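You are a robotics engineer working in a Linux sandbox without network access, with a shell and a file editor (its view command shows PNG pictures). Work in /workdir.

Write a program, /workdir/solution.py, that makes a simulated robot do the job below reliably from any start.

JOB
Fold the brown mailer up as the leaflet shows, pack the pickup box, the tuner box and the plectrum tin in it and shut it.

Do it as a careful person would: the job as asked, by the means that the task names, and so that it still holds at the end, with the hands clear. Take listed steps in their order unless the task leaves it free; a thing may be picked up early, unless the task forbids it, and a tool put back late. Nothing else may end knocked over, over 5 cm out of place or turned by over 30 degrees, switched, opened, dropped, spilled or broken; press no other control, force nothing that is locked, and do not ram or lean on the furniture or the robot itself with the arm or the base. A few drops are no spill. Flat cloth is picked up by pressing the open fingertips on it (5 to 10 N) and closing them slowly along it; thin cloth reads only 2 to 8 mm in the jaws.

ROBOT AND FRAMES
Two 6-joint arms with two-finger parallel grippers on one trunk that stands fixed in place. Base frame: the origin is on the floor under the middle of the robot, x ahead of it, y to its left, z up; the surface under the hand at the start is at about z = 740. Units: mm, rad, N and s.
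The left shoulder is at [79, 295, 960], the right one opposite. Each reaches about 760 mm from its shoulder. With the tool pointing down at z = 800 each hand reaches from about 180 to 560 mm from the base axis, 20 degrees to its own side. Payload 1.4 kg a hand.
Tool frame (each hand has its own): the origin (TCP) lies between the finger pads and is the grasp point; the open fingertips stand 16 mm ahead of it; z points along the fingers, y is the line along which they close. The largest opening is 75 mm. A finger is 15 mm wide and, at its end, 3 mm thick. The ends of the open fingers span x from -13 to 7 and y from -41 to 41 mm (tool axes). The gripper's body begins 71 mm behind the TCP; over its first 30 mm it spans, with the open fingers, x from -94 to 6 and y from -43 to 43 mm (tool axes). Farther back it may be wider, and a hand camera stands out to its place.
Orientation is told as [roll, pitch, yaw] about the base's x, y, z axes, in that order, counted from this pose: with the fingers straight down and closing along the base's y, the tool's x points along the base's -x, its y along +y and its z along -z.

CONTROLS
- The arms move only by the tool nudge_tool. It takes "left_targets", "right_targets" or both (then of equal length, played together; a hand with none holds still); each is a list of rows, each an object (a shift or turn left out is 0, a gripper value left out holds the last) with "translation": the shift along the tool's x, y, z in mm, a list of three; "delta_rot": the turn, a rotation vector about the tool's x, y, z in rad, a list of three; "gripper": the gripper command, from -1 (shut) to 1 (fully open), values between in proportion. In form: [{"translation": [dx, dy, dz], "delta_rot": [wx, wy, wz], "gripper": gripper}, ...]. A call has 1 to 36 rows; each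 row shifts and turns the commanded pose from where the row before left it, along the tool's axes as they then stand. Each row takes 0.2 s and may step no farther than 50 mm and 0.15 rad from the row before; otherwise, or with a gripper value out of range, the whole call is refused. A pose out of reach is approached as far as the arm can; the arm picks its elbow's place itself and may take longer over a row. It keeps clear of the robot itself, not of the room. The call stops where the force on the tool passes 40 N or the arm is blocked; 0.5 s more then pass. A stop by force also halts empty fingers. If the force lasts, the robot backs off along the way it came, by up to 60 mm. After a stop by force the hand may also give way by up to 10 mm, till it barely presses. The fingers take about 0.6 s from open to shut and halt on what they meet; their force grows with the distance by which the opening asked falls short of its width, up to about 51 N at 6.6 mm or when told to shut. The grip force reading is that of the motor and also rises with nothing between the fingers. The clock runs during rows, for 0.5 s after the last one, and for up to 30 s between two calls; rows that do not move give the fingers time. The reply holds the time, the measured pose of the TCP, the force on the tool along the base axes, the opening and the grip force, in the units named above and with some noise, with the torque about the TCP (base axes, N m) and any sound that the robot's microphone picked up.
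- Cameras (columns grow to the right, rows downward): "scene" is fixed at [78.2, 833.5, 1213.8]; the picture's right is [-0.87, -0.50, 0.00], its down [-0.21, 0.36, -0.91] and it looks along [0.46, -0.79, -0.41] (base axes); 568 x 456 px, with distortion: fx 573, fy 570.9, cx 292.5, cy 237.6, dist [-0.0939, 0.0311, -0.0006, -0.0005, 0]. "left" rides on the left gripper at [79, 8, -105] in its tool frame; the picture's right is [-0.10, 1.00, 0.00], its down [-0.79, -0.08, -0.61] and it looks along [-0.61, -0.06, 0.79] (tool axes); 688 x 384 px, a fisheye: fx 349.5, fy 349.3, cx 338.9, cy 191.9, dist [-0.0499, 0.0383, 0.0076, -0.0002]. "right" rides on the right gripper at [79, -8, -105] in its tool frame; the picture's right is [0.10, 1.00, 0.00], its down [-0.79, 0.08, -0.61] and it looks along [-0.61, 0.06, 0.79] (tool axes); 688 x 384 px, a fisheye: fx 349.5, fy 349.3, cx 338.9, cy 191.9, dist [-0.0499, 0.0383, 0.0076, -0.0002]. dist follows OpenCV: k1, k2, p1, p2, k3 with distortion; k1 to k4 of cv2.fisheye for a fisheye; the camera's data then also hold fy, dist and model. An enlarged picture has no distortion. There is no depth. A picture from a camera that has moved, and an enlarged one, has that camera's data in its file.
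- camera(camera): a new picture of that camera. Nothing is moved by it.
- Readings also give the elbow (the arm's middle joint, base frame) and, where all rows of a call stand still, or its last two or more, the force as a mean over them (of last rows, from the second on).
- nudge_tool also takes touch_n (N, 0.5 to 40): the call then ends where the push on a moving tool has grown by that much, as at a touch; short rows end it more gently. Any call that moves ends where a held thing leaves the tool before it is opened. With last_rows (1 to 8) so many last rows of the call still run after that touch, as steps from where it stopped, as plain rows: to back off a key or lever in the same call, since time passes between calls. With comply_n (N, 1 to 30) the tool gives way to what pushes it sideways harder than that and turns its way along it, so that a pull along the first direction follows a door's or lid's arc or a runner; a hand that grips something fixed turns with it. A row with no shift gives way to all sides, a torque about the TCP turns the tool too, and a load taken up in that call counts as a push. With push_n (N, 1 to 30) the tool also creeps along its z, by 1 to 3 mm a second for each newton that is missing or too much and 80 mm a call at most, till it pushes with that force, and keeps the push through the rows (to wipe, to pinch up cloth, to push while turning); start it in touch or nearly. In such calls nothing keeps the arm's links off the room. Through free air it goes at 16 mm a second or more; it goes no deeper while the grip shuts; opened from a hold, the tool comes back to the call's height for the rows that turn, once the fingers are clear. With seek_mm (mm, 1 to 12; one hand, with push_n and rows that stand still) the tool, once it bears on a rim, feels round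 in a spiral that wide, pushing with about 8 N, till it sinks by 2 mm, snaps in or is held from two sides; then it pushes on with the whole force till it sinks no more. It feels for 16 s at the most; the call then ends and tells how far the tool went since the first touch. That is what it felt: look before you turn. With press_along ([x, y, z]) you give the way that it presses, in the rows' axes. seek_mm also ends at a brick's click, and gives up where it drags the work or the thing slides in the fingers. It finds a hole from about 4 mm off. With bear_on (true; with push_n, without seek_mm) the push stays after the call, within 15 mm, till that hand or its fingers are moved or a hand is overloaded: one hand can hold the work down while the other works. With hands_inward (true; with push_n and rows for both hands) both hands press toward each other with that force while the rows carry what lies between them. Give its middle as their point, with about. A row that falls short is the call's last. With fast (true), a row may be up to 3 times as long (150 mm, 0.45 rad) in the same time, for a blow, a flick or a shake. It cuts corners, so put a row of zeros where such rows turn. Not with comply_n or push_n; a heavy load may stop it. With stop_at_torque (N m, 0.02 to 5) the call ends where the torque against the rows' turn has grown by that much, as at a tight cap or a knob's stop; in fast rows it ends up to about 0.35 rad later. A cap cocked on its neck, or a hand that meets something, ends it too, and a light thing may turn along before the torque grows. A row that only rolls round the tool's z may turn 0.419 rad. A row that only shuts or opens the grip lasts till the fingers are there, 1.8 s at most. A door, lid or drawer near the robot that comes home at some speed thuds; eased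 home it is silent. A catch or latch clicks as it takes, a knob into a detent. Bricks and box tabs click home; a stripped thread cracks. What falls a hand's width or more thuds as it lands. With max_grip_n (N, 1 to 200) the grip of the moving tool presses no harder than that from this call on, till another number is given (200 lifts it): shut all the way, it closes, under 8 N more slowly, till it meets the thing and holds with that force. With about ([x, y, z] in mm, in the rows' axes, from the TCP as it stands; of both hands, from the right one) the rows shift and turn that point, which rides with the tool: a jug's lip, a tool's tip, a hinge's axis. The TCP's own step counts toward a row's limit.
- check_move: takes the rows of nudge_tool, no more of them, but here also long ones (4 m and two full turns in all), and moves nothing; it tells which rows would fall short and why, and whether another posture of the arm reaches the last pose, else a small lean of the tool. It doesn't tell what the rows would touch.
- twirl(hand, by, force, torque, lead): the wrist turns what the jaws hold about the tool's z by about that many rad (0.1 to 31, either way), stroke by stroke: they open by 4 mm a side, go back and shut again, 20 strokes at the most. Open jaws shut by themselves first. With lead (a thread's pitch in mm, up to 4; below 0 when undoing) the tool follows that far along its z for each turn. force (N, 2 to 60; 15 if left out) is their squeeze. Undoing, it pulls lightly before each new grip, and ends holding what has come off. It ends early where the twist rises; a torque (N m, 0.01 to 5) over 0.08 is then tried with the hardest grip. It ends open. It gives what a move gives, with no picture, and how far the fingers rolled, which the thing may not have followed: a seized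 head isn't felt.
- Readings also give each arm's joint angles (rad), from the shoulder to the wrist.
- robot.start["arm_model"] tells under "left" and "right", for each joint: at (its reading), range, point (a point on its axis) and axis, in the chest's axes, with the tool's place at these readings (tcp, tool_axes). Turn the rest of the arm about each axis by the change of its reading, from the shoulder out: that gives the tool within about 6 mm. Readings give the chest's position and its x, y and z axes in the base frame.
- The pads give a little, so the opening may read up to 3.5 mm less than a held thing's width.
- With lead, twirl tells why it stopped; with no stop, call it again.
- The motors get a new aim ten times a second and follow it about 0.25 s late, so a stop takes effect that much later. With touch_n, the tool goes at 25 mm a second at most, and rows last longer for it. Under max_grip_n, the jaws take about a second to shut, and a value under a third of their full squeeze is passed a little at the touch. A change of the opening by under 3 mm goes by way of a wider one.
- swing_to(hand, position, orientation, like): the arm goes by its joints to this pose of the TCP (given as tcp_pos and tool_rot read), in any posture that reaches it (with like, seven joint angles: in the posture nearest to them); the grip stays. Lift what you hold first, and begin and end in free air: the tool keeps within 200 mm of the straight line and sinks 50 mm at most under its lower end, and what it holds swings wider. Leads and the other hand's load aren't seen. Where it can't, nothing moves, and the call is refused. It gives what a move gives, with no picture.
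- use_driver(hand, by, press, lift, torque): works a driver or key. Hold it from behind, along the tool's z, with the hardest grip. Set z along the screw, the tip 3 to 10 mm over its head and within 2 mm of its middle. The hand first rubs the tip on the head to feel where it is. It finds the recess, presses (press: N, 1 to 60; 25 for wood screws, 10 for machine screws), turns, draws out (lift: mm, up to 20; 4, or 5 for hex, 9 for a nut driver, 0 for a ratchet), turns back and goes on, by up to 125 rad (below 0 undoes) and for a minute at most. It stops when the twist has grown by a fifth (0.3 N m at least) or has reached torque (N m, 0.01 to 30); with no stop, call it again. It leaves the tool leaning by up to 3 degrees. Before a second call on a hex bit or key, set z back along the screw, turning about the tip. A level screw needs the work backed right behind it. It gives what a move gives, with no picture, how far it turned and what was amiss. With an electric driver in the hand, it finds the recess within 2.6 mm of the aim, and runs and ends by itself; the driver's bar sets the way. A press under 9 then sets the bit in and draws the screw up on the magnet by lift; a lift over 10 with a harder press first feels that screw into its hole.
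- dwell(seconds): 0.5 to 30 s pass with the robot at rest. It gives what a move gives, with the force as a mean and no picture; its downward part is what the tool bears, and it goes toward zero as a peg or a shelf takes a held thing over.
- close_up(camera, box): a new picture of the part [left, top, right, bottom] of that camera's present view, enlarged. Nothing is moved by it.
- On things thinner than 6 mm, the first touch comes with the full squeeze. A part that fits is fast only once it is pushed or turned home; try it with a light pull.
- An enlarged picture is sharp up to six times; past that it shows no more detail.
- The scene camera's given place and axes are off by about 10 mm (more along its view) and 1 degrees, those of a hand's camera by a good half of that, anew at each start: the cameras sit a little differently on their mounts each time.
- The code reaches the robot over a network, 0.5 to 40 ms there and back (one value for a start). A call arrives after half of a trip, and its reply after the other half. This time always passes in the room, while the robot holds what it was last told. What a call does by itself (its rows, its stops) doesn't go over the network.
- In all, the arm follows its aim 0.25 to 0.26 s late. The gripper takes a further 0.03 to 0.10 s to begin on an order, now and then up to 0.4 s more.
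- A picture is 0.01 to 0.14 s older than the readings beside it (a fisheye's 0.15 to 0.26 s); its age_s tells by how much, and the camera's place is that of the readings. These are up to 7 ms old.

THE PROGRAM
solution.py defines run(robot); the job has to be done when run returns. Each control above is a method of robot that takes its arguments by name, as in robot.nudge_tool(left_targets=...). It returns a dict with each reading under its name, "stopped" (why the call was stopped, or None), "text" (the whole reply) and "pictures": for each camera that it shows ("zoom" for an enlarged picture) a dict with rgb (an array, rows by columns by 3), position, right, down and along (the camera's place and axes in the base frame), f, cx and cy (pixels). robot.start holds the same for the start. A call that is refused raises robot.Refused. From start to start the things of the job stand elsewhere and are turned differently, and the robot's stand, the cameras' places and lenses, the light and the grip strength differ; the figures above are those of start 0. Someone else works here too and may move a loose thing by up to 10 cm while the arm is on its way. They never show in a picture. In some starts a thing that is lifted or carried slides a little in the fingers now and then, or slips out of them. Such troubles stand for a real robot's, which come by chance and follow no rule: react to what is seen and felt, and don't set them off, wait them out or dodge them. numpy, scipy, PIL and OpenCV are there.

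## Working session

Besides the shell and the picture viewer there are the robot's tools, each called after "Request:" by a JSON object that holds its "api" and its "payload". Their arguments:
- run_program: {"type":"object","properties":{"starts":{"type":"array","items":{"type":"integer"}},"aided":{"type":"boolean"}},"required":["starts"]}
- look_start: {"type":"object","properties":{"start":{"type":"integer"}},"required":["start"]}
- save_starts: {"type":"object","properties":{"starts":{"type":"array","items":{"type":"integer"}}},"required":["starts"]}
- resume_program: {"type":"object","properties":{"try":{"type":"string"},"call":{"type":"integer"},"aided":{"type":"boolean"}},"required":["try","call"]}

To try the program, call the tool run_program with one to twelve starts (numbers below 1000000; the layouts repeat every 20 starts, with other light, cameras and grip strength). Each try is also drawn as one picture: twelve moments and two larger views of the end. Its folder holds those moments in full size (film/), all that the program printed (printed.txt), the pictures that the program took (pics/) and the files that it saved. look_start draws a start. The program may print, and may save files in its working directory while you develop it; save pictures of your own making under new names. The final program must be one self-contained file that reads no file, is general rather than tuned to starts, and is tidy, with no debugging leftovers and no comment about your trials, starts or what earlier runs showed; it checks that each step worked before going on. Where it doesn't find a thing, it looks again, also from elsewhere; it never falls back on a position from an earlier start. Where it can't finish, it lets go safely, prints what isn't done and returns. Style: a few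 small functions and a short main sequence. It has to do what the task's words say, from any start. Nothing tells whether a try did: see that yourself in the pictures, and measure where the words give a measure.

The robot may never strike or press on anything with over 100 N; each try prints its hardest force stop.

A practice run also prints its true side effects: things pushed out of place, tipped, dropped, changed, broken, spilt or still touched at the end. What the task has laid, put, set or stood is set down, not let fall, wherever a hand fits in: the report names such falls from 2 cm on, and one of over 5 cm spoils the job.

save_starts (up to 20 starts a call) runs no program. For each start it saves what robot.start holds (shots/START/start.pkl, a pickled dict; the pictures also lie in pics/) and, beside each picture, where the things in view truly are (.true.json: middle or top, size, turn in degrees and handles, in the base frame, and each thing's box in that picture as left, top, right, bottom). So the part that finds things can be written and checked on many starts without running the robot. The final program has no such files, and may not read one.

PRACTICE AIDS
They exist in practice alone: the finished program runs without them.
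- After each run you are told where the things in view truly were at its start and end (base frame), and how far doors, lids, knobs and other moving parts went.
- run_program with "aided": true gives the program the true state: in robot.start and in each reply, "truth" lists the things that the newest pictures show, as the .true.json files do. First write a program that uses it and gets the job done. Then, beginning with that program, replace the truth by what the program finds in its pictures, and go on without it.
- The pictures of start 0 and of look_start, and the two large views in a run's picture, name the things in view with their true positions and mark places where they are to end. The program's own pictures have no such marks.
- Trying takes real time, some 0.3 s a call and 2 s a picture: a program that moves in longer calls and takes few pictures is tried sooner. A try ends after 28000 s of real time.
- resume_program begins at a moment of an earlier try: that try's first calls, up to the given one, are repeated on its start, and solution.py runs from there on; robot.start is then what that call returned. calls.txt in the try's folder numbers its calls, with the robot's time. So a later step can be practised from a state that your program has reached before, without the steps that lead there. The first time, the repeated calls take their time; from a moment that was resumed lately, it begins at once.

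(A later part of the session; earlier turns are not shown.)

Request:
{"api": "run_program", "payload": {"starts": [298009,1001,800014,310000,421002,532003,865006,123456,976007], "aided": true}}

```text
start 298009: the program ran to its end; ended at 1104 s after 516 calls; force stops 0; side effects: none; picture: runs/094_start298009/film.png
truly, at the start (base frame, mm): brown mailer middle [267.0, 1.0, 741.0], turned -107.0 degrees; pickup box middle [424.0, 263.0, 749.0], turned 32.0 degrees; brown mailer inside top [271.0, 0.0, 743.0], turned -107.0 degrees; tuner box middle [600.0, -200.0, 748.0], turned 57.0 degrees; plectrum tin middle [346.0, -235.0, 748.0], turned 17.0 degrees; brown mailer right lid wing middle [399.0, -146.0, 741.0], turned to 0.0 degrees (shut 90.0, open 0.0); brown mailer right back ear middle [316.0, -127.0, 741.0], turned to 0.0 degrees (shut 90.0, open 0.0); brown mailer right wall top middle [221.0, -152.0, 741.0], turned to -0.0 degrees (shut 90.0, open 0.0); brown mailer right outer wall middle [231.0, -117.0, 741.0], turned to -0.0 degrees (shut 90.0, open 0.0); brown mailer left outer wall middle [303.0, 118.0, 741.0], turned to -0.0 degrees (shut 90.0, open 0.0); brown mailer right inner wall middle [210.0, -187.0, 741.0], turned to -0.0 degrees (shut 90.0, open 0.0); brown mailer left front ear middle [218.0, 128.0, 741.0], turned to -0.0 degrees (shut 90.0, open 0.0); red plug middle [333.0, -325.0, 747.0], turned -90.0 degrees; brown mailer lid middle [429.0, -49.0, 741.0], turned to -0.0 degrees (shut 90.0, open 0.0); brown mailer back wall middle [349.0, -24.0, 741.0], turned to -0.0 degrees (shut 90.0, open 0.0); brown mailer left wall top middle [314.0, 154.0, 741.0], turned to -0.0 degrees (shut 90.0, open 0.0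)
truly, at the end (base frame, mm): brown mailer middle [401.0, 79.0, 741.0], turned -93.0 degrees; brown mailer right wall top middle [395.0, -7.0, 810.0], turned to 89.9 degrees (shut 90.0, open 0.0); brown mailer left wall top middle [406.0, 164.0, 809.0], turned to 92.9 degrees (shut 90.0, open 0.0); brown mailer right front ear middle [365.0, -5.0, 775.0], turned to 89.4 degrees (shut 90.0, open 0.0); brown mailer left front ear middle [376.0, 165.0, 775.0], turned to 89.6 degrees (shut 90.0, open 0.0); brown mailer right outer wall middle [395.0, -10.0, 776.0], turned to 89.6 degrees (shut 90.0, open 0.0); brown mailer right inner wall middle [396.0, -3.0, 776.0], turned to 89.4 degrees (shut 90.0, open 0.0); brown mailer right lid wing middle [398.0, 7.0, 783.0], turned to 103.2 degrees (shut 90.0, open 0.0); brown mailer left outer wall middle [406.0, 167.0, 776.0], turned to 89.6 degrees (shut 90.0, open 0.0); brown mailer left inner wall middle [406.0, 160.0, 776.0], turned to 86.5 degrees (shut 90.0, open 0.0); brown mailer left lid wing middle [407.0, 150.0, 783.0], turned to 103.2 degrees (shut 90.0, open 0.0); brown mailer lid middle [401.0, 78.0, 807.0], turned to 91.5 degrees (shut 90.0, open 0.0); brown mailer front wall middle [348.0, 82.0, 775.0], turned to 87.3 degrees (shut 90.0, open 0.0); brown mailer tuck flap middle [352.0, 81.0, 775.0], turned to 88.1 degrees (shut 90.0, open 0.0); brown mailer back wall middle [451.0, 75.0, 776.0], turned to 91.1 degrees (shut 90.0, open 0.0); red plug middle [333.0, -325.0, 747.0], turned -90.0 degrees
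truly, parts that move: brown mailer right lid wing turns from 90 (shut) to 0 (open) degrees: 0 at the start, -5.8 to 172 on the way, 103.2 at the end; brown mailer right back ear turns from 90 (shut) to 0 (open) degrees: 0 at the start, -27.9 to 146.8 on the way, 89.5 at the end; brown mailer right wall top turns from 90 (shut) to 0 (open) degrees: -0 at the start, -0 to 98.4 on the way, 89.9 at the end; brown mailer right outer wall turns from 90 (shut) to 0 (open) degrees: -0 at the start, -0 to 90.5 on the way, 89.6 at the end; brown mailer left outer wall turns from 90 (shut) to 0 (open) degrees: -0 at the start, -0 to 90.4 on the way, 89.6 at the end; brown mailer right inner wall turns from 90 (shut) to 0 (open) degrees: -0 at the start, -0 to 110 on the way, 89.4 at the end; brown mailer left front ear turns from 90 (shut) to 0 (open) degrees: -0 at the start, -3.6 to 156.6 on the way, 89.6 at the end; brown mailer lid turns from 90 (shut) to 0 (open) degrees: -0 at the start, -19.3 to 91.5 on the way, 91.5 at the end

start 1001: the program ran to its end; ended at 1243 s after 622 calls; force stops 0; side effects: none; picture: runs/094_start1001/film.png
truly, at the start (base frame, mm): brown mailer middle [295.0, -7.0, 741.0], turned -94.0 degrees; pickup box middle [431.0, 192.0, 749.0], turned -141.0 degrees; brown mailer inside top [299.0, -8.0, 743.0], turned -94.0 degrees; tuner box middle [381.0, -296.0, 748.0], turned -81.0 degrees; plectrum tin middle [508.0, -230.0, 748.0], turned -123.0 degrees; brown mailer left outer wall middle [304.0, 115.0, 741.0], turned to -0.0 degrees (shut 90.0, open 0.0); brown mailer right inner wall middle [280.0, -203.0, 741.0], turned to -0.0 degrees (shut 90.0, open 0.0); brown mailer left wall top middle [306.0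, 152.0, 741.0], turned to -0.0 degrees (shut 90.0, open 0.0); brown mailer left back ear middle [386.0, 94.0, 741.0], turned to 0.0 degrees (shut 90.0, open 0.0); brown mailer right wall top middle [283.0, -167.0, 741.0], turned to -0.0 degrees (shut 90.0, open 0.0); brown mailer left front ear middle [219.0, 106.0, 741.0], turned to -0.0 degrees (shut 90.0, open 0.0); brown mailer left inner wall middle [309.0, 188.0, 741.0], turned to -0.0 degrees (shut 90.0, open 0.0); brown mailer right outer wall middle [286.0, -130.0, 741.0], turned to -0.0 degrees (shut 90.0, open 0.0); brown mailer right back ear middle [370.0, -121.0, 741.0], turned to 0.0 degrees (shut 90.0, open 0.0); brown mailer back wall middle [380.0, -14.0, 741.0], turned to -0.0 degrees (shut 90.0, open 0.0); brown mailer front wall middle [210.0, -1.0, 741.0], turned to 0.0 degrees (shut 90.0, open 0.0)
truly, at the end (base frame, mm): brown mailer middle [338.0, -52.0, 741.0], turned -114.0 degrees; pickup box middle [349.0, -56.0, 752.0], turned 64.0 degrees; brown mailer inside top [342.0, -53.0, 743.0], turned -114.0 degrees; tuner box middle [349.0, -56.0, 769.0], turned -116.0 degrees; plectrum tin middle [347.0, -53.0, 786.0], turned -113.0 degrees; brown mailer right lid wing middle [331.0, -127.0, 858.0], turned to 102.8 degrees (shut 90.0, open 0.0); brown mailer right wall top middle [303.0, -130.0, 810.0], turned to 87.4 degrees (shut 90.0, open 0.0); brown mailer right outer wall middle [302.0, -133.0, 776.0], turned to 89.6 degrees (shut 90.0, open 0.0); brown mailer tuck flap middle [359.0, -61.0, 928.0], turned to 47.9 degrees (shut 90.0, open 0.0); brown mailer right inner wall middle [305.0, -126.0, 777.0], turned to 92.0 degrees (shut 90.0, open 0.0); brown mailer left wall top middle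 [373.0, 26.0, 809.0], turned to 92.8 degrees (shut 90.0, open 0.0); brown mailer left lid wing middle [389.0, 3.0, 858.0], turned to 102.8 degrees (shut 90.0, open 0.0); brown mailer left front ear middle [346.0, 38.0, 775.0], turned to 89.8 degrees (shut 90.0, open 0.0); brown mailer lid middle [382.0, -72.0, 859.0], turned to 1.8 degrees (shut 90.0, open 0.0); brown mailer left outer wall middle [375.0, 29.0, 776.0], turned to 89.6 degrees (shut 90.0, open 0.0); brown mailer left inner wall middle [372.0, 22.0, 776.0], turned to 86.6 degrees (shut 90.0, open 0.0)
truly, parts that move: brown mailer left outer wall turns from 90 (shut) to 0 (open) degrees: -0 at the start, -0 to 90.5 on the way, 89.6 at the end; brown mailer right inner wall turns from 90 (shut) to 0 (open) degrees: -0 at the start, -0.1 to 135.9 on the way, 92 at the end; brown mailer left wall top turns from 90 (shut) to 0 (open) degrees: -0 at the start, -0 to 94.4 on the way, 92.8 at the end; brown mailer left back ear turns from 90 (shut) to 0 (open) degrees: 0 at the start, -32.8 to 154.7 on the way, 89.6 at the end; brown mailer right wall top turns from 90 (shut) to 0 (open) degrees: -0 at the start, -0.1 to 91.4 on the way, 87.4 at the end; brown mailer left front ear turns from 90 (shut) to 0 (open) degrees: -0 at the start, -4.1 to 155.1 on the way, 89.8 at the end; brown mailer left inner wall turns from 90 (shut) to 0 (open) degrees: -0 at the start, -0 to 137.1 on the way, 86.6 at the end; brown mailer right outer wall turns from 90 (shut) to 0 (open) degrees: -0 at the start, -0 to 90.5 on the way, 89.6 at the end
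Trouble with shutting the lid: INJECT A
Trouble with shutting the lid: the right hand cannot reach [ 360. -122.  913.]

start 800014: the program ran to its end; ended at 1086 s after 509 calls; force stops 0; side effects: none; picture: runs/094_start800014/film.png
truly, at the start (base frame, mm): brown mailer middle [406.0, -94.0, 741.0], turned -76.0 degrees; pickup box middle [557.0, 149.0, 749.0], turned 29.0 degrees; brown mailer inside top [410.0, -93.0, 743.0], turned -76.0 degrees; tuner box middle [555.0, -321.0, 748.0], turned 82.0 degrees; plectrum tin middle [648.0, -288.0, 748.0], turned -26.0 degrees; brown mailer left front ear middle [298.0, -10.0, 741.0], turned to -0.0 degrees (shut 90.0, open 0.0); brown mailer right front ear middle [351.0, -219.0, 741.0], turned to -0.0 degrees (shut 90.0, open 0.0); brown mailer left wall top middle [367.0, 61.0, 741.0], turned to -0.0 degrees (shut 90.0, open 0.0); brown mailer left outer wall middle [376.0, 25.0, 741.0], turned to -0.0 degrees (shut 90.0, open 0.0); brown mailer left inner wall middle [358.0, 97.0, 741.0], turned to -0.0 degrees (shut 90.0, open 0.0); brown mailer right wall top middle [445.0, -249.0, 741.0], turned to -0.0 degrees (shut 90.0, open 0.0); brown mailer right inner wall middle [454.0, -284.0, 741.0], turned to -0.0 degrees (shut 90.0, open 0.0); brown mailer right outer wall middle [436.0, -212.0, 741.0], turned to -0.0 degrees (shut 90.0, open 0.0); brown mailer front wall middle [323.0, -114.0, 741.0], turned to 0.0 degrees (shut 90.0, open 0.0); red plug middle [433.0, -425.0, 747.0], turned -90.0 degrees; red patch lead middle [334.0, -455.0, 743.0]
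truly, at the end (base frame, mm): brown mailer middle [385.0, -39.0, 741.0], turned -90.0 degrees; brown mailer left wall top middle [384.0, 46.0, 809.0], turned to 94.1 degrees (shut 90.0, open 0.0); brown mailer right wall top middle [385.0, -124.0, 810.0], turned to 89.1 degrees (shut 90.0, open 0.0); brown mailer left outer wall middle [384.0, 50.0, 776.0], turned to 89.6 degrees (shut 90.0, open 0.0); brown mailer right outer wall middle [385.0, -127.0, 776.0], turned to 89.6 degrees (shut 90.0, open 0.0); brown mailer left inner wall middle [384.0, 43.0, 776.0], turned to 85.3 degrees (shut 90.0, open 0.0); brown mailer right inner wall middle [385.0, -120.0, 776.0], turned to 90.3 degrees (shut 90.0, open 0.0); brown mailer left lid wing middle [387.0, 33.0, 783.0], turned to 103.1 degrees (shut 90.0, open 0.0); brown mailer right lid wing middle [388.0, -110.0, 783.0], turned to 103.1 degrees (shut 90.0, open 0.0); brown mailer lid middle [386.0, -39.0, 807.0], turned to 92.1 degrees (shut 90.0, open 0.0); brown mailer front wall middle [333.0, -39.0, 775.0], turned to 89.3 degrees (shut 90.0, open 0.0); brown mailer back wall middle [436.0, -38.0, 776.0], turned to 90.5 degrees (shut 90.0, open 0.0); red plug middle [433.0, -425.0, 747.0], turned -90.0 degrees; red patch lead middle [334.0, -455.0, 743.0]; red plug middle [433.0, -485.0, 747.0], turned -90.0 degrees; teal t-shirt middle [421.0, 451.0, 784.0]
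truly, parts that move: brown mailer left front ear turns from 90 (shut) to 0 (open) degrees: -0 at the start, -4 to 155.6 on the way, 89.4 at the end; brown mailer right front ear turns from 90 (shut) to 0 (open) degrees: -0 at the start, -4 to 160.1 on the way, 89.4 at the end; brown mailer left wall top turns from 90 (shut) to 0 (open) degrees: -0 at the start, -0.1 to 94.4 on the way, 94.1 at the end; brown mailer left outer wall turns from 90 (shut) to 0 (open) degrees: -0 at the start, -0 to 90.4 on the way, 89.6 at the end; brown mailer left inner wall turns from 90 (shut) to 0 (open) degrees: -0 at the start, -0.1 to 107.9 on the way, 85.3 at the end; brown mailer right wall top turns from 90 (shut) to 0 (open) degrees: -0 at the start, -0 to 91.2 on the way, 89.1 at the end; brown mailer right inner wall turns from 90 (shut) to 0 (open) degrees: -0 at the start, -0 to 137.1 on the way, 90.3 at the end; brown mailer right outer wall turns from 90 (shut) to 0 (open) degrees: -0 at the start, -0 to 90.5 on the way, 89.6 at the end
Trouble with shutting the lid: INJECT B

start 310000: the program ran to its end; ended at 1442 s after 682 calls; force stops 0; side effects: none; picture: runs/094_start310000/film.png
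truly, at the start (base frame, mm): brown mailer middle [378.0, 130.0, 741.0], turned -112.0 degrees; pickup box middle [511.0, 378.0, 749.0], turned -94.0 degrees; brown mailer inside top [382.0, 129.0, 743.0], turned -112.0 degrees; tuner box middle [480.0, -163.0, 748.0], turned -37.0 degrees; plectrum tin middle [357.0, -183.0, 748.0], turned -171.0 degrees; brown mailer right inner wall middle [304.0, -51.0, 741.0], turned to -0.0 degrees (shut 90.0, open 0.0); brown mailer right wall top middle [318.0, -18.0, 741.0], turned to -0.0 degrees (shut 90.0, open 0.0); brown mailer right outer wall middle [332.0, 17.0, 741.0], turned to 0.0 degrees (shut 90.0, open 0.0); brown mailer right front ear middle [260.0, 63.0, 741.0], turned to -0.0 degrees (shut 90.0, open 0.0); brown mailer front wall middle [299.0, 163.0, 741.0], turned to 0.0 degrees (shut 90.0, open 0.0); brown mailer right back ear middle [415.0, -1.0, 741.0], turned to 0.0 degrees (shut 90.0, open 0.0); brown mailer left front ear middle [341.0, 262.0, 741.0], turned to -0.0 degrees (shut 90.0, open 0.0); brown mailer left outer wall middle [425.0, 244.0, 741.0], turned to -0.0 degrees (shut 90.0, open 0.0); brown mailer right lid wing middle [496.0, -28.0, 741.0], turned to 0.0 degrees (shut 90.0, open 0.0); brown mailer back wall middle [458.0, 98.0, 741.0], turned to -0.0 degrees (shut 90.0, open 0.0); brown mailer left wall top middle [439.0, 278.0, 741.0], turned to -0.0 degrees (shut 90.0, open 0.0)
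truly, at the end (base frame, mm): brown mailer middle [327.0, 89.0, 741.0], turned -125.0 degrees; pickup box middle [341.0, 85.0, 752.0], turned 54.0 degrees; brown mailer inside top [330.0, 86.0, 743.0], turned -125.0 degrees; tuner box middle [335.0, 83.0, 769.0], turned 54.0 degrees; plectrum tin middle [334.0, 81.0, 786.0], turned -127.0 degrees; brown mailer right lid wing middle [301.0, 19.0, 855.0], turned to 102.9 degrees (shut 90.0, open 0.0); brown mailer right wall top middle [278.0, 19.0, 810.0], turned to 74.7 degrees (shut 90.0, open 0.0); brown mailer left lid wing middle [383.0, 136.0, 855.0], turned to 102.8 degrees (shut 90.0, open 0.0); brown mailer left wall top middle [376.0, 158.0, 809.0], turned to 94.4 degrees (shut 90.0, open 0.0); brown mailer left front ear middle [352.0, 175.0, 774.0], turned to 89.7 degrees (shut 90.0, open 0.0); brown mailer tuck flap middle [332.0, 85.0, 917.0], turned to 63.4 degrees (shut 90.0, open 0.0); brown mailer right outer wall middle [276.0, 16.0, 776.0], turned to 89.8 degrees (shut 90.0, open 0.0); brown mailer right inner wall middle [280.0, 22.0, 778.0], turned to 104.5 degrees (shut 90.0, open 0.0); brown mailer lid middle [362.0, 64.0, 859.0], turned to 7.6 degrees (shut 90.0, open 0.0); brown mailer left outer wall middle [378.0, 161.0, 776.0], turned to 89.6 degrees (shut 90.0, open 0.0); brown mailer left inner wall middle [374.0, 155.0, 776.0], turned to 85.0 degrees (shut 90.0, open 0.0)
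truly, parts that move: brown mailer right inner wall turns from 90 (shut) to 0 (open) degrees: -0 at the start, -0.1 to 137.2 on the way, 104.5 at the end; brown mailer right wall top turns from 90 (shut) to 0 (open) degrees: -0 at the start, -6.1 to 87 on the way, 74.7 at the end; brown mailer right outer wall turns from 90 (shut) to 0 (open) degrees: 0 at the start, 0 to 91.3 on the way, 89.8 at the end; brown mailer right front ear turns from 90 (shut) to 0 (open) degrees: -0 at the start, -5.5 to 150.3 on the way, 89.5 at the end; brown mailer front wall turns from 90 (shut) to 0 (open) degrees: 0 at the start, 0 to 137.7 on the way, 89.2 at the end; brown mailer right back ear turns from 90 (shut) to 0 (open) degrees: 0 at the start, -27.9 to 140.7 on the way, 89.5 at the end; brown mailer left front ear turns from 90 (shut) to 0 (open) degrees: -0 at the start, -5.5 to 158.8 on the way, 89.7 at the end; brown mailer left outer wall turns from 90 (shut) to 0 (open) degrees: -0 at the start, -0 to 90.4 on the way, 89.6 at the end
Trouble with the right side: INJECT side
Trouble with shutting the lid: INJECT A

start 421002: the program ran to its end; ended at 1162 s after 558 calls; force stops 0; side effects: none; picture: runs/094_start421002/film.png
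truly, at the start (base frame, mm): brown mailer middle [373.0, 4.0, 741.0], turned -57.0 degrees; pickup box middle [605.0, 321.0, 749.0], turned 54.0 degrees; brown mailer inside top [376.0, 6.0, 743.0], turned -57.0 degrees; tuner box middle [588.0, -64.0, 748.0], turned -172.0 degrees; plectrum tin middle [637.0, -169.0, 748.0], turned 138.0 degrees; brown mailer left outer wall middle [305.0, 106.0, 741.0], turned to -0.0 degrees (shut 90.0, open 0.0); brown mailer left wall top middle [284.0, 137.0, 741.0], turned to -0.0 degrees (shut 90.0, open 0.0); brown mailer left inner wall middle [264.0, 167.0, 741.0], turned to -0.0 degrees (shut 90.0, open 0.0); brown mailer left back ear middle [383.0, 140.0, 741.0], turned to 0.0 degrees (shut 90.0, open 0.0); white plug middle [423.0, -516.0, 745.0], turned -90.0 degrees; yellow power lead middle [334.0, -425.0, 743.0]; brown mailer left front ear middle [243.0, 47.0, 741.0], turned to -0.0 degrees (shut 90.0, open 0.0); yellow plug middle [423.0, -455.0, 745.0], turned -90.0 degrees; yellow plug middle [423.0, -395.0, 745.0], turned -90.0 degrees; brown mailer back wall middle [444.0, 51.0, 741.0], turned to -0.0 degrees (shut 90.0, open 0.0); brown mailer front wall middle [301.0, -43.0, 741.0], turned to 0.0 degrees (shut 90.0, open 0.0)
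truly, at the end (base frame, mm): brown mailer middle [379.0, 85.0, 741.0], turned -90.0 degrees; brown mailer right wall top middle [378.0, 0.0, 809.0], turned to 90.5 degrees (shut 90.0, open 0.0); brown mailer left wall top middle [379.0, 171.0, 809.0], turned to 93.1 degrees (shut 90.0, open 0.0); brown mailer right outer wall middle [378.0, -3.0, 776.0], turned to 89.6 degrees (shut 90.0, open 0.0); brown mailer left outer wall middle [379.0, 174.0, 776.0], turned to 89.6 degrees (shut 90.0, open 0.0); brown mailer right inner wall middle [378.0, 4.0, 776.0], turned to 88.8 degrees (shut 90.0, open 0.0); brown mailer right lid wing middle [384.0, 14.0, 786.0], turned to 102.8 degrees (shut 90.0, open 0.0); brown mailer left inner wall middle [379.0, 167.0, 776.0], turned to 86.3 degrees (shut 90.0, open 0.0); brown mailer left lid wing middle [385.0, 157.0, 786.0], turned to 102.8 degrees (shut 90.0, open 0.0); brown mailer lid middle [384.0, 85.0, 810.0], turned to 92.7 degrees (shut 90.0, open 0.0); brown mailer tuck flap middle [332.0, 86.0, 780.0], turned to 86.4 degrees (shut 90.0, open 0.0); brown mailer front wall middle [326.0, 86.0, 775.0], turned to 88.8 degrees (shut 90.0, open 0.0); brown mailer back wall middle [432.0, 85.0, 776.0], turned to 86.4 degrees (shut 90.0, open 0.0); red patch lead middle [334.0, -305.0, 743.0]; red plug middle [433.0, -275.0, 747.0], turned -90.0 degrees; red plug middle [433.0, -335.0, 747.0], turned -90.0 degrees
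truly, parts that move: brown mailer left outer wall turns from 90 (shut) to 0 (open) degrees: -0 at the start, -0 to 90.4 on the way, 89.6 at the end; brown mailer left wall top turns from 90 (shut) to 0 (open) degrees: -0 at the start, -0.1 to 94.3 on the way, 93.1 at the end; brown mailer left inner wall turns from 90 (shut) to 0 (open) degrees: -0 at the start, -0.1 to 134.3 on the way, 86.3 at the end; brown mailer left back ear turns from 90 (shut) to 0 (open) degrees: 0 at the start, -49.7 to 149.3 on the way, 89.4 at the end; brown mailer left front ear turns from 90 (shut) to 0 (open) degrees: -0 at the start, -5.4 to 157.3 on the way, 89.4 at the end; brown mailer back wall turns from 90 (shut) to 0 (open) degrees: -0 at the start, -0.1 to 153.1 on the way, 86.4 at the end; brown mailer front wall turns from 90 (shut) to 0 (open) degrees: 0 at the start, 0 to 137.6 on the way, 88.8 at the end; brown mailer right front ear turns from 90 (shut) to 0 (open) degrees: -0 at the start, -5.4 to 154.5 on the way, 89.4 at the end
Trouble with shutting the lid: INJECT B
Trouble with shutting the lid: INJECT A

start 532003: the program ran to its end; ended at 1234 s after 615 calls; force stops 0; side effects: none; picture: runs/094_start532003/film.png
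truly, at the start (base frame, mm): brown mailer middle [311.0, 18.0, 741.0], turned -112.0 degrees; pickup box middle [516.0, 202.0, 749.0], turned -166.0 degrees; brown mailer inside top [314.0, 17.0, 743.0], turned -112.0 degrees; tuner box middle [367.0, -304.0, 748.0], turned 29.0 degrees; plectrum tin middle [393.0, -217.0, 748.0], turned 9.0 degrees; brown mailer right back ear middle [348.0, -113.0, 741.0], turned to 0.0 degrees (shut 90.0, open 0.0); brown mailer left outer wall middle [357.0, 132.0, 741.0], turned to -0.0 degrees (shut 90.0, open 0.0); brown mailer right lid wing middle [429.0, -140.0, 741.0], turned to 0.0 degrees (shut 90.0, open 0.0); brown mailer left front ear middle [273.0, 150.0, 741.0], turned to -0.0 degrees (shut 90.0, open 0.0); brown mailer front wall middle [232.0, 50.0, 741.0], turned to 0.0 degrees (shut 90.0, open 0.0); brown mailer left wall top middle [371.0, 166.0, 741.0], turned to -0.0 degrees (shut 90.0, open 0.0); brown mailer left back ear middle [429.0, 86.0, 741.0], turned to 0.0 degrees (shut 90.0, open 0.0); brown mailer back wall middle [390.0, -14.0, 741.0], turned to -0.0 degrees (shut 90.0, open 0.0); brown mailer right wall top middle [250.0, -130.0, 741.0], turned to -0.0 degrees (shut 90.0, open 0.0); brown mailer right inner wall middle [237.0, -164.0, 741.0], turned to -0.0 degrees (shut 90.0, open 0.0); brown mailer right outer wall middle [264.0, -95.0, 741.0], turned to -0.0 degrees (shut 90.0, open 0.0)
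truly, at the end (base frame, mm): brown mailer middle [393.0, 14.0, 741.0], turned -94.0 degrees; pickup box middle [405.0, 15.0, 752.0], turned 86.0 degrees; brown mailer inside top [397.0, 14.0, 743.0], turned -94.0 degrees; tuner box middle [407.0, 15.0, 769.0], turned 86.0 degrees; plectrum tin middle [406.0, 15.0, 786.0], turned 86.0 degrees; brown mailer right lid wing middle [386.0, -57.0, 826.0], turned to 103.1 degrees (shut 90.0, open 0.0); brown mailer right wall top middle [387.0, -71.0, 810.0], turned to 88.0 degrees (shut 90.0, open 0.0); brown mailer left lid wing middle [396.0, 86.0, 826.0], turned to 103.2 degrees (shut 90.0, open 0.0); brown mailer left wall top middle [399.0, 99.0, 809.0], turned to 94.0 degrees (shut 90.0, open 0.0); brown mailer tuck flap middle [342.0, 18.0, 881.0], turned to 39.6 degrees (shut 90.0, open 0.0); brown mailer right outer wall middle [387.0, -74.0, 776.0], turned to 89.6 degrees (shut 90.0, open 0.0); brown mailer right inner wall middle [388.0, -67.0, 777.0], turned to 91.4 degrees (shut 90.0, open 0.0); brown mailer left outer wall middle [399.0, 103.0, 776.0], turned to 89.6 degrees (shut 90.0, open 0.0); brown mailer left inner wall middle [399.0, 96.0, 776.0], turned to 85.4 degrees (shut 90.0, open 0.0); brown mailer lid middle [407.0, 13.0, 844.0], turned to 44.7 degrees (shut 90.0, open 0.0); brown mailer front wall middle [341.0, 18.0, 775.0], turned to 88.6 degrees (shut 90.0, open 0.0)
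truly, parts that move: brown mailer right back ear turns from 90 (shut) to 0 (open) degrees: 0 at the start, -27.8 to 144.2 on the way, 89.4 at the end; brown mailer left outer wall turns from 90 (shut) to 0 (open) degrees: -0 at the start, -0 to 90.4 on the way, 89.6 at the end; brown mailer right lid wing turns from 90 (shut) to 0 (open) degrees: 0 at the start, 0 to 172 on the way, 103.1 at the end; brown mailer left front ear turns from 90 (shut) to 0 (open) degrees: -0 at the start, -5.1 to 156.1 on the way, 89.9 at the end; brown mailer front wall turns from 90 (shut) to 0 (open) degrees: 0 at the start, 0 to 137.4 on the way, 88.6 at the end; brown mailer left wall top turns from 90 (shut) to 0 (open) degrees: -0 at the start, -0 to 98 on the way, 94 at the end; brown mailer left back ear turns from 90 (shut) to 0 (open) degrees: 0 at the start, -27.8 to 153.6 on the way, 89.8 at the end; brown mailer back wall turns from 90 (shut) to 0 (open) degrees: -0 at the start, -0.1 to 146.5 on the way, 91.1 at the end
Trouble with the left side: INJECT side
Trouble with shutting the lid: INJECT B
Trouble with shutting the lid: the right hand cannot reach [ 290. -132.  899.]
Trouble with shutting the lid: the right hand cannot reach [ 288. -135.  900.]
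Trouble with shutting the lid: the right hand cannot reach [ 289. -135.  900.]

start 865006: the program ran to its end; ended at 1235 s after 599 calls; force stops 0; side effects: none; picture: runs/094_start865006/film.png
truly, at the start (base frame, mm): brown mailer middle [374.0, -3.0, 741.0], turned -84.0 degrees; pickup box middle [516.0, 250.0, 749.0], turned 51.0 degrees; brown mailer inside top [378.0, -3.0, 743.0], turned -84.0 degrees; tuner box middle [513.0, -213.0, 748.0], turned -7.0 degrees; plectrum tin middle [654.0, -186.0, 748.0], turned 161.0 degrees; brown mailer right wall top middle [391.0, -162.0, 741.0], turned to -0.0 degrees (shut 90.0, open 0.0); brown mailer left front ear middle [279.0, 95.0, 741.0], turned to -0.0 degrees (shut 90.0, open 0.0); brown mailer left outer wall middle [361.0, 119.0, 741.0], turned to -0.0 degrees (shut 90.0, open 0.0); brown mailer right inner wall middle [395.0, -198.0, 741.0], turned to -0.0 degrees (shut 90.0, open 0.0); brown mailer right outer wall middle [387.0, -125.0, 741.0], turned to -0.0 degrees (shut 90.0, open 0.0); brown mailer left wall top middle [357.0, 156.0, 741.0], turned to -0.0 degrees (shut 90.0, open 0.0); brown mailer right front ear middle [302.0, -119.0, 741.0], turned to -0.0 degrees (shut 90.0, open 0.0); brown mailer left inner wall middle [353.0, 192.0, 741.0], turned to -0.0 degrees (shut 90.0, open 0.0); brown mailer front wall middle [289.0, -12.0, 741.0], turned to 0.0 degrees (shut 90.0, open 0.0); brown mailer left back ear middle [446.0, 113.0, 741.0], turned to 0.0 degrees (shut 90.0, open 0.0); brown mailer right back ear middle [469.0, -101.0, 741.0], turned to 0.0 degrees (shut 90.0, open 0.0)
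truly, at the end (base frame, mm): brown mailer middle [330.0, 39.0, 741.0], turned -122.0 degrees; pickup box middle [342.0, 33.0, 752.0], turned -123.0 degrees; brown mailer inside top [333.0, 37.0, 743.0], turned -122.0 degrees; tuner box middle [341.0, 36.0, 769.0], turned 58.0 degrees; plectrum tin middle [337.0, 32.0, 786.0], turned -122.0 degrees; brown mailer right lid wing middle [307.0, -31.0, 855.0], turned to 103.0 degrees (shut 90.0, open 0.0); brown mailer right wall top middle [284.0, -33.0, 810.0], turned to 88.4 degrees (shut 90.0, open 0.0); brown mailer left lid wing middle [384.0, 89.0, 855.0], turned to 102.9 degrees (shut 90.0, open 0.0); brown mailer left wall top middle [375.0, 111.0, 809.0], turned to 93.0 degrees (shut 90.0, open 0.0); brown mailer right outer wall middle [282.0, -36.0, 776.0], turned to 89.6 degrees (shut 90.0, open 0.0); brown mailer left front ear middle [351.0, 126.0, 774.0], turned to 89.6 degrees (shut 90.0, open 0.0); brown mailer right inner wall middle [286.0, -30.0, 777.0], turned to 91.0 degrees (shut 90.0, open 0.0); brown mailer tuck flap middle [336.0, 35.0, 919.0], turned to 60.3 degrees (shut 90.0, open 0.0); brown mailer lid middle [366.0, 16.0, 859.0], turned to 7.3 degrees (shut 90.0, open 0.0); brown mailer left outer wall middle [377.0, 114.0, 776.0], turned to 89.6 degrees (shut 90.0, open 0.0); brown mailer left inner wall middle [373.0, 108.0, 776.0], turned to 86.3 degrees (shut 90.0, open 0.0)
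truly, parts that move: brown mailer right wall top turns from 90 (shut) to 0 (open) degrees: -0 at the start, -1.7 to 92.5 on the way, 88.4 at the end; brown mailer left front ear turns from 90 (shut) to 0 (open) degrees: -0 at the start, -5 to 153.5 on the way, 89.6 at the end; brown mailer left outer wall turns from 90 (shut) to 0 (open) degrees: -0 at the start, -0 to 90.4 on the way, 89.6 at the end; brown mailer right inner wall turns from 90 (shut) to 0 (open) degrees: -0 at the start, -0 to 139.4 on the way, 91 at the end; brown mailer right outer wall turns from 90 (shut) to 0 (open) degrees: -0 at the start, -0 to 90.4 on the way, 89.6 at the end; brown mailer left wall top turns from 90 (shut) to 0 (open) degrees: -0 at the start, -0.1 to 94.7 on the way, 93 at the end; brown mailer right front ear turns from 90 (shut) to 0 (open) degrees: -0 at the start, -5 to 155.8 on the way, 89.5 at the end; brown mailer left inner wall turns from 90 (shut) to 0 (open) degrees: -0 at the start, -0.1 to 136.7 on the way, 86.3 at the end
Trouble with shutting the lid: INJECT A
Trouble with shutting the lid: INJECT B

start 123456: the program ran to its end; ended at 944 s after 419 calls; force stops 0; side effects: none; picture: runs/094_start123456/film.png
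truly, at the start (base frame, mm): brown mailer middle [309.0, 84.0, 741.0], turned -96.0 degrees; pickup box middle [484.0, 276.0, 749.0], turned -115.0 degrees; brown mailer inside top [313.0, 83.0, 743.0], turned -96.0 degrees; tuner box middle [464.0, -130.0, 748.0], turned 97.0 degrees; plectrum tin middle [571.0, -206.0, 748.0], turned 114.0 degrees; yellow plug middle [323.0, -505.0, 745.0], turned -90.0 degrees; yellow plug middle [323.0, -445.0, 745.0], turned -90.0 degrees; white plug middle [323.0, -566.0, 745.0], turned -90.0 degrees; red plug middle [333.0, -385.0, 747.0], turned -90.0 degrees; yellow power lead middle [234.0, -475.0, 743.0]; brown mailer left outer wall middle [322.0, 205.0, 741.0], turned to -0.0 degrees (shut 90.0, open 0.0); brown mailer front wall middle [224.0, 93.0, 741.0], turned to 0.0 degrees (shut 90.0, open 0.0); brown mailer back wall middle [394.0, 74.0, 741.0], turned to -0.0 degrees (shut 90.0, open 0.0); brown mailer left front ear middle [237.0, 200.0, 741.0], turned to -0.0 degrees (shut 90.0, open 0.0); brown mailer left back ear middle [404.0, 181.0, 741.0], turned to 0.0 degrees (shut 90.0, open 0.0); brown mailer left wall top middle [326.0, 243.0, 741.0], turned to -0.0 degrees (shut 90.0, open 0.0)
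truly, at the end (base frame, mm): brown mailer middle [402.0, 65.0, 741.0], turned -88.0 degrees; pickup box middle [497.0, 292.0, 749.0], turned 180.0 degrees; brown mailer inside top [406.0, 65.0, 743.0], turned -88.0 degrees; tuner box middle [472.0, -216.0, 748.0], turned 0.0 degrees; plectrum tin middle [571.0, -206.0, 748.0], turned 114.0 degrees; brown mailer right wall top middle [407.0, -66.0, 799.0], turned to 35.0 degrees (shut 90.0, open 0.0); brown mailer right inner wall middle [406.0, -34.0, 810.0], turned to 78.9 degrees (shut 90.0, open 0.0); brown mailer left front ear middle [364.0, 152.0, 777.0], turned to 80.2 degrees (shut 90.0, open 0.0); brown mailer right front ear middle [371.0, -22.0, 777.0], turned to 89.5 degrees (shut 90.0, open 0.0); brown mailer right outer wall middle [406.0, -45.0, 768.0], turned to 52.0 degrees (shut 90.0, open 0.0); brown mailer left lid wing middle [474.0, 170.0, 856.0], turned to 0.4 degrees (shut 90.0, open 0.0); brown mailer right lid wing middle [477.0, -34.0, 858.0], turned to 13.1 degrees (shut 90.0, open 0.0); brown mailer left inner wall middle [393.0, 261.0, 743.0], turned to 0.7 degrees (shut 90.0, open 0.0); brown mailer left wall top middle [395.0, 224.0, 742.0], turned to 0.7 degrees (shut 90.0, open 0.0); brown mailer left outer wall middle [396.0, 187.0, 742.0], turned to 0.3 degrees (shut 90.0, open 0.0); brown mailer left back ear middle [433.0, 150.0, 778.0], turned to 91.5 degrees (shut 90.0, open 0.0)
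truly, parts that move: brown mailer left outer wall turns from 90 (shut) to 0 (open) degrees: -0 at the start, -0 to 3.3 on the way, 0.3 at the end; brown mailer front wall turns from 90 (shut) to 0 (open) degrees: 0 at the start, 0 to 136.5 on the way, 81.5 at the end; brown mailer back wall turns from 90 (shut) to 0 (open) degrees: -0 at the start, -0 to 146.5 on the way, 79.8 at the end; brown mailer left front ear turns from 90 (shut) to 0 (open) degrees: -0 at the start, -3.6 to 164.1 on the way, 80.2 at the end; brown mailer left back ear turns from 90 (shut) to 0 (open) degrees: 0 at the start, -27.8 to 154.3 on the way, 91.5 at the end; brown mailer left wall top turns from 90 (shut) to 0 (open) degrees: -0 at the start, -0 to 1 on the way, 0.7 at the end; brown mailer left inner wall turns from 90 (shut) to 0 (open) degrees: -0 at the start, -0 to 1.1 on the way, 0.7 at the end; brown mailer right inner wall turns from 90 (shut) to 0 (open) degrees: -0 at the start, -0 to 136.8 on the way, 78.9 at the end
Trouble with the right side: INJECT side

start 976007: the program ran to its end; ended at 1351 s after 667 calls; force stops 0; side effects: none; picture: runs/094_start976007/film.png
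truly, at the start (base frame, mm): brown mailer middle [371.0, -60.0, 741.0], turned -84.0 degrees; pickup box middle [613.0, 226.0, 749.0], turned -120.0 degrees; brown mailer inside top [374.0, -60.0, 743.0], turned -84.0 degrees; tuner box middle [579.0, -242.0, 748.0], turned -23.0 degrees; plectrum tin middle [673.0, -204.0, 748.0], turned -109.0 degrees; brown mailer right front ear middle [297.0, -175.0, 741.0], turned to -0.0 degrees (shut 90.0, open 0.0); brown mailer left front ear middle [276.0, 39.0, 741.0], turned to -0.0 degrees (shut 90.0, open 0.0); brown mailer right outer wall middle [382.0, -182.0, 741.0], turned to -0.0 degrees (shut 90.0, open 0.0); brown mailer front wall middle [286.0, -68.0, 741.0], turned to 0.0 degrees (shut 90.0, open 0.0); brown mailer left wall top middle [355.0, 99.0, 741.0], turned to -0.0 degrees (shut 90.0, open 0.0); brown mailer left outer wall middle [359.0, 62.0, 741.0], turned to -0.0 degrees (shut 90.0, open 0.0); brown mailer left inner wall middle [352.0, 135.0, 741.0], turned to -0.0 degrees (shut 90.0, open 0.0); brown mailer right wall top middle [386.0, -219.0, 741.0], turned to -0.0 degrees (shut 90.0, open 0.0); brown mailer right inner wall middle [389.0, -255.0, 741.0], turned to -0.0 degrees (shut 90.0, open 0.0); brown mailer right back ear middle [465.0, -159.0, 741.0], turned to 0.0 degrees (shut 90.0, open 0.0); brown mailer left back ear middle [444.0, 55.0, 741.0], turned to 0.0 degrees (shut 90.0, open 0.0)
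truly, at the end (base frame, mm): brown mailer middle [333.0, 12.0, 741.0], turned -123.0 degrees; pickup box middle [346.0, 6.0, 752.0], turned 56.0 degrees; brown mailer inside top [337.0, 10.0, 743.0], turned -123.0 degrees; tuner box middle [343.0, 5.0, 769.0], turned 56.0 degrees; plectrum tin middle [342.0, 5.0, 786.0], turned 57.0 degrees; brown mailer right lid wing middle [308.0, -57.0, 853.0], turned to 102.8 degrees (shut 90.0, open 0.0); brown mailer right wall top middle [287.0, -59.0, 810.0], turned to 86.2 degrees (shut 90.0, open 0.0); brown mailer left lid wing middle [386.0, 63.0, 853.0], turned to 102.8 degrees (shut 90.0, open 0.0); brown mailer left wall top middle [380.0, 84.0, 809.0], turned to 94.6 degrees (shut 90.0, open 0.0); brown mailer left front ear middle [355.0, 100.0, 774.0], turned to 89.5 degrees (shut 90.0, open 0.0); brown mailer tuck flap middle [335.0, 11.0, 917.0], turned to 59.1 degrees (shut 90.0, open 0.0); brown mailer right outer wall middle [285.0, -62.0, 776.0], turned to 89.6 degrees (shut 90.0, open 0.0); brown mailer right inner wall middle [289.0, -56.0, 777.0], turned to 93.2 degrees (shut 90.0, open 0.0); brown mailer lid middle [367.0, -10.0, 858.0], turned to 10.4 degrees (shut 90.0, open 0.0); brown mailer left outer wall middle [382.0, 86.0, 776.0], turned to 89.6 degrees (shut 90.0, open 0.0); brown mailer left inner wall middle [378.0, 80.0, 776.0], turned to 84.8 degrees (shut 90.0, open 0.0)
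truly, parts that move: brown mailer right front ear turns from 90 (shut) to 0 (open) degrees: -0 at the start, -4.2 to 156.5 on the way, 89.5 at the end; brown mailer left front ear turns from 90 (shut) to 0 (open) degrees: -0 at the start, -4.2 to 153.4 on the way, 89.5 at the end; brown mailer right outer wall turns from 90 (shut) to 0 (open) degrees: -0 at the start, -0 to 90.4 on the way, 89.6 at the end; brown mailer front wall turns from 90 (shut) to 0 (open) degrees: 0 at the start, 0 to 136.8 on the way, 89.2 at the end; brown mailer left wall top turns from 90 (shut) to 0 (open) degrees: -0 at the start, -0.1 to 94.8 on the way, 94.6 at the end; brown mailer left outer wall turns from 90 (shut) to 0 (open) degrees: -0 at the start, -0 to 90.4 on the way, 89.6 at the end; brown mailer left inner wall turns from 90 (shut) to 0 (open) degrees: -0 at the start, -0.1 to 109.3 on the way, 84.8 at the end; brown mailer right wall top turns from 90 (shut) to 0 (open) degrees: -0 at the start, -0 to 91.1 on the way, 86.2 at the end
Trouble with the left side: INJECT side
Trouble with shutting the lid: INJECT A
```

```bash
cd /workdir; ls; ls dev src; wc -l src/* solution.py; cat dev/br.sh; cat dev/mk.sh
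```

```text
__pycache__
dev
pics
runs
shots
solution.py
src
start0
dev:
__pycache__
benches.pkl
br.sh
clear.py
devlib.py
dry.py
e1.py
e10.py
e11.py
e12.py
e13.py
e14.py
e15.py
e16.py
e17.py
e18.py
e19.py
e2.py
e20.py
e21.py
e22.py
e23.py
e24.py
e25.py
e26.py
e27.py
e28.py
e29.py
e3.py
e30.py
e4.py
e5.py
e6.py
e7.py
e8.py
e9.py
ed.py
fake.py
final.py
kin.py
last.sh
lay.pkl
lay.py
lib0.py
load.py
looks.py
m.py
mk.sh
off.py
pics.py
py
rec.py
recal.py
sheet.py
src_092
t.py
t1.py
t2.py
t3.py
t4.py
t5.py
t6.py
t7.py
u1.py
vis.py

src:
a_geometry.py
b_arms.py
c_model.py
c_views.py
d_blank.py
d_mailer.py
e_fold.py
f_things.py
g_lid.py
h_handling.py
y_main.py
   109 src/a_geometry.py
   232 src/b_arms.py
    42 src/c_model.py
    74 src/c_views.py
   173 src/d_blank.py
   137 src/d_mailer.py
   287 src/e_fold.py
    98 src/f_things.py
   110 src/g_lid.py
   274 src/h_handling.py
   178 src/y_main.py
  1883 solution.py
  3597 total
#!/bin/bash
# br.sh run : brief of all starts
cd /workdir; for d in $(ls -dv runs/$1_start*); do echo "${d#runs/}: $(grep -E '^==|TROUBLE|FAILED|DONE' $d/log.txt | sed -E 's/^== (the )?//; s/ 0 [0-9.]+$//; s/ ([1-3]) [0-9.]+$/ #\1/' | cut -c1-${W:-110} | paste -sd'|')"; done
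#!/bin/bash
cd /workdir; cat src/[a-y]_*.py dev/devlib.py dev/$1.py > solution.py; python3 -m py_compile solution.py
```

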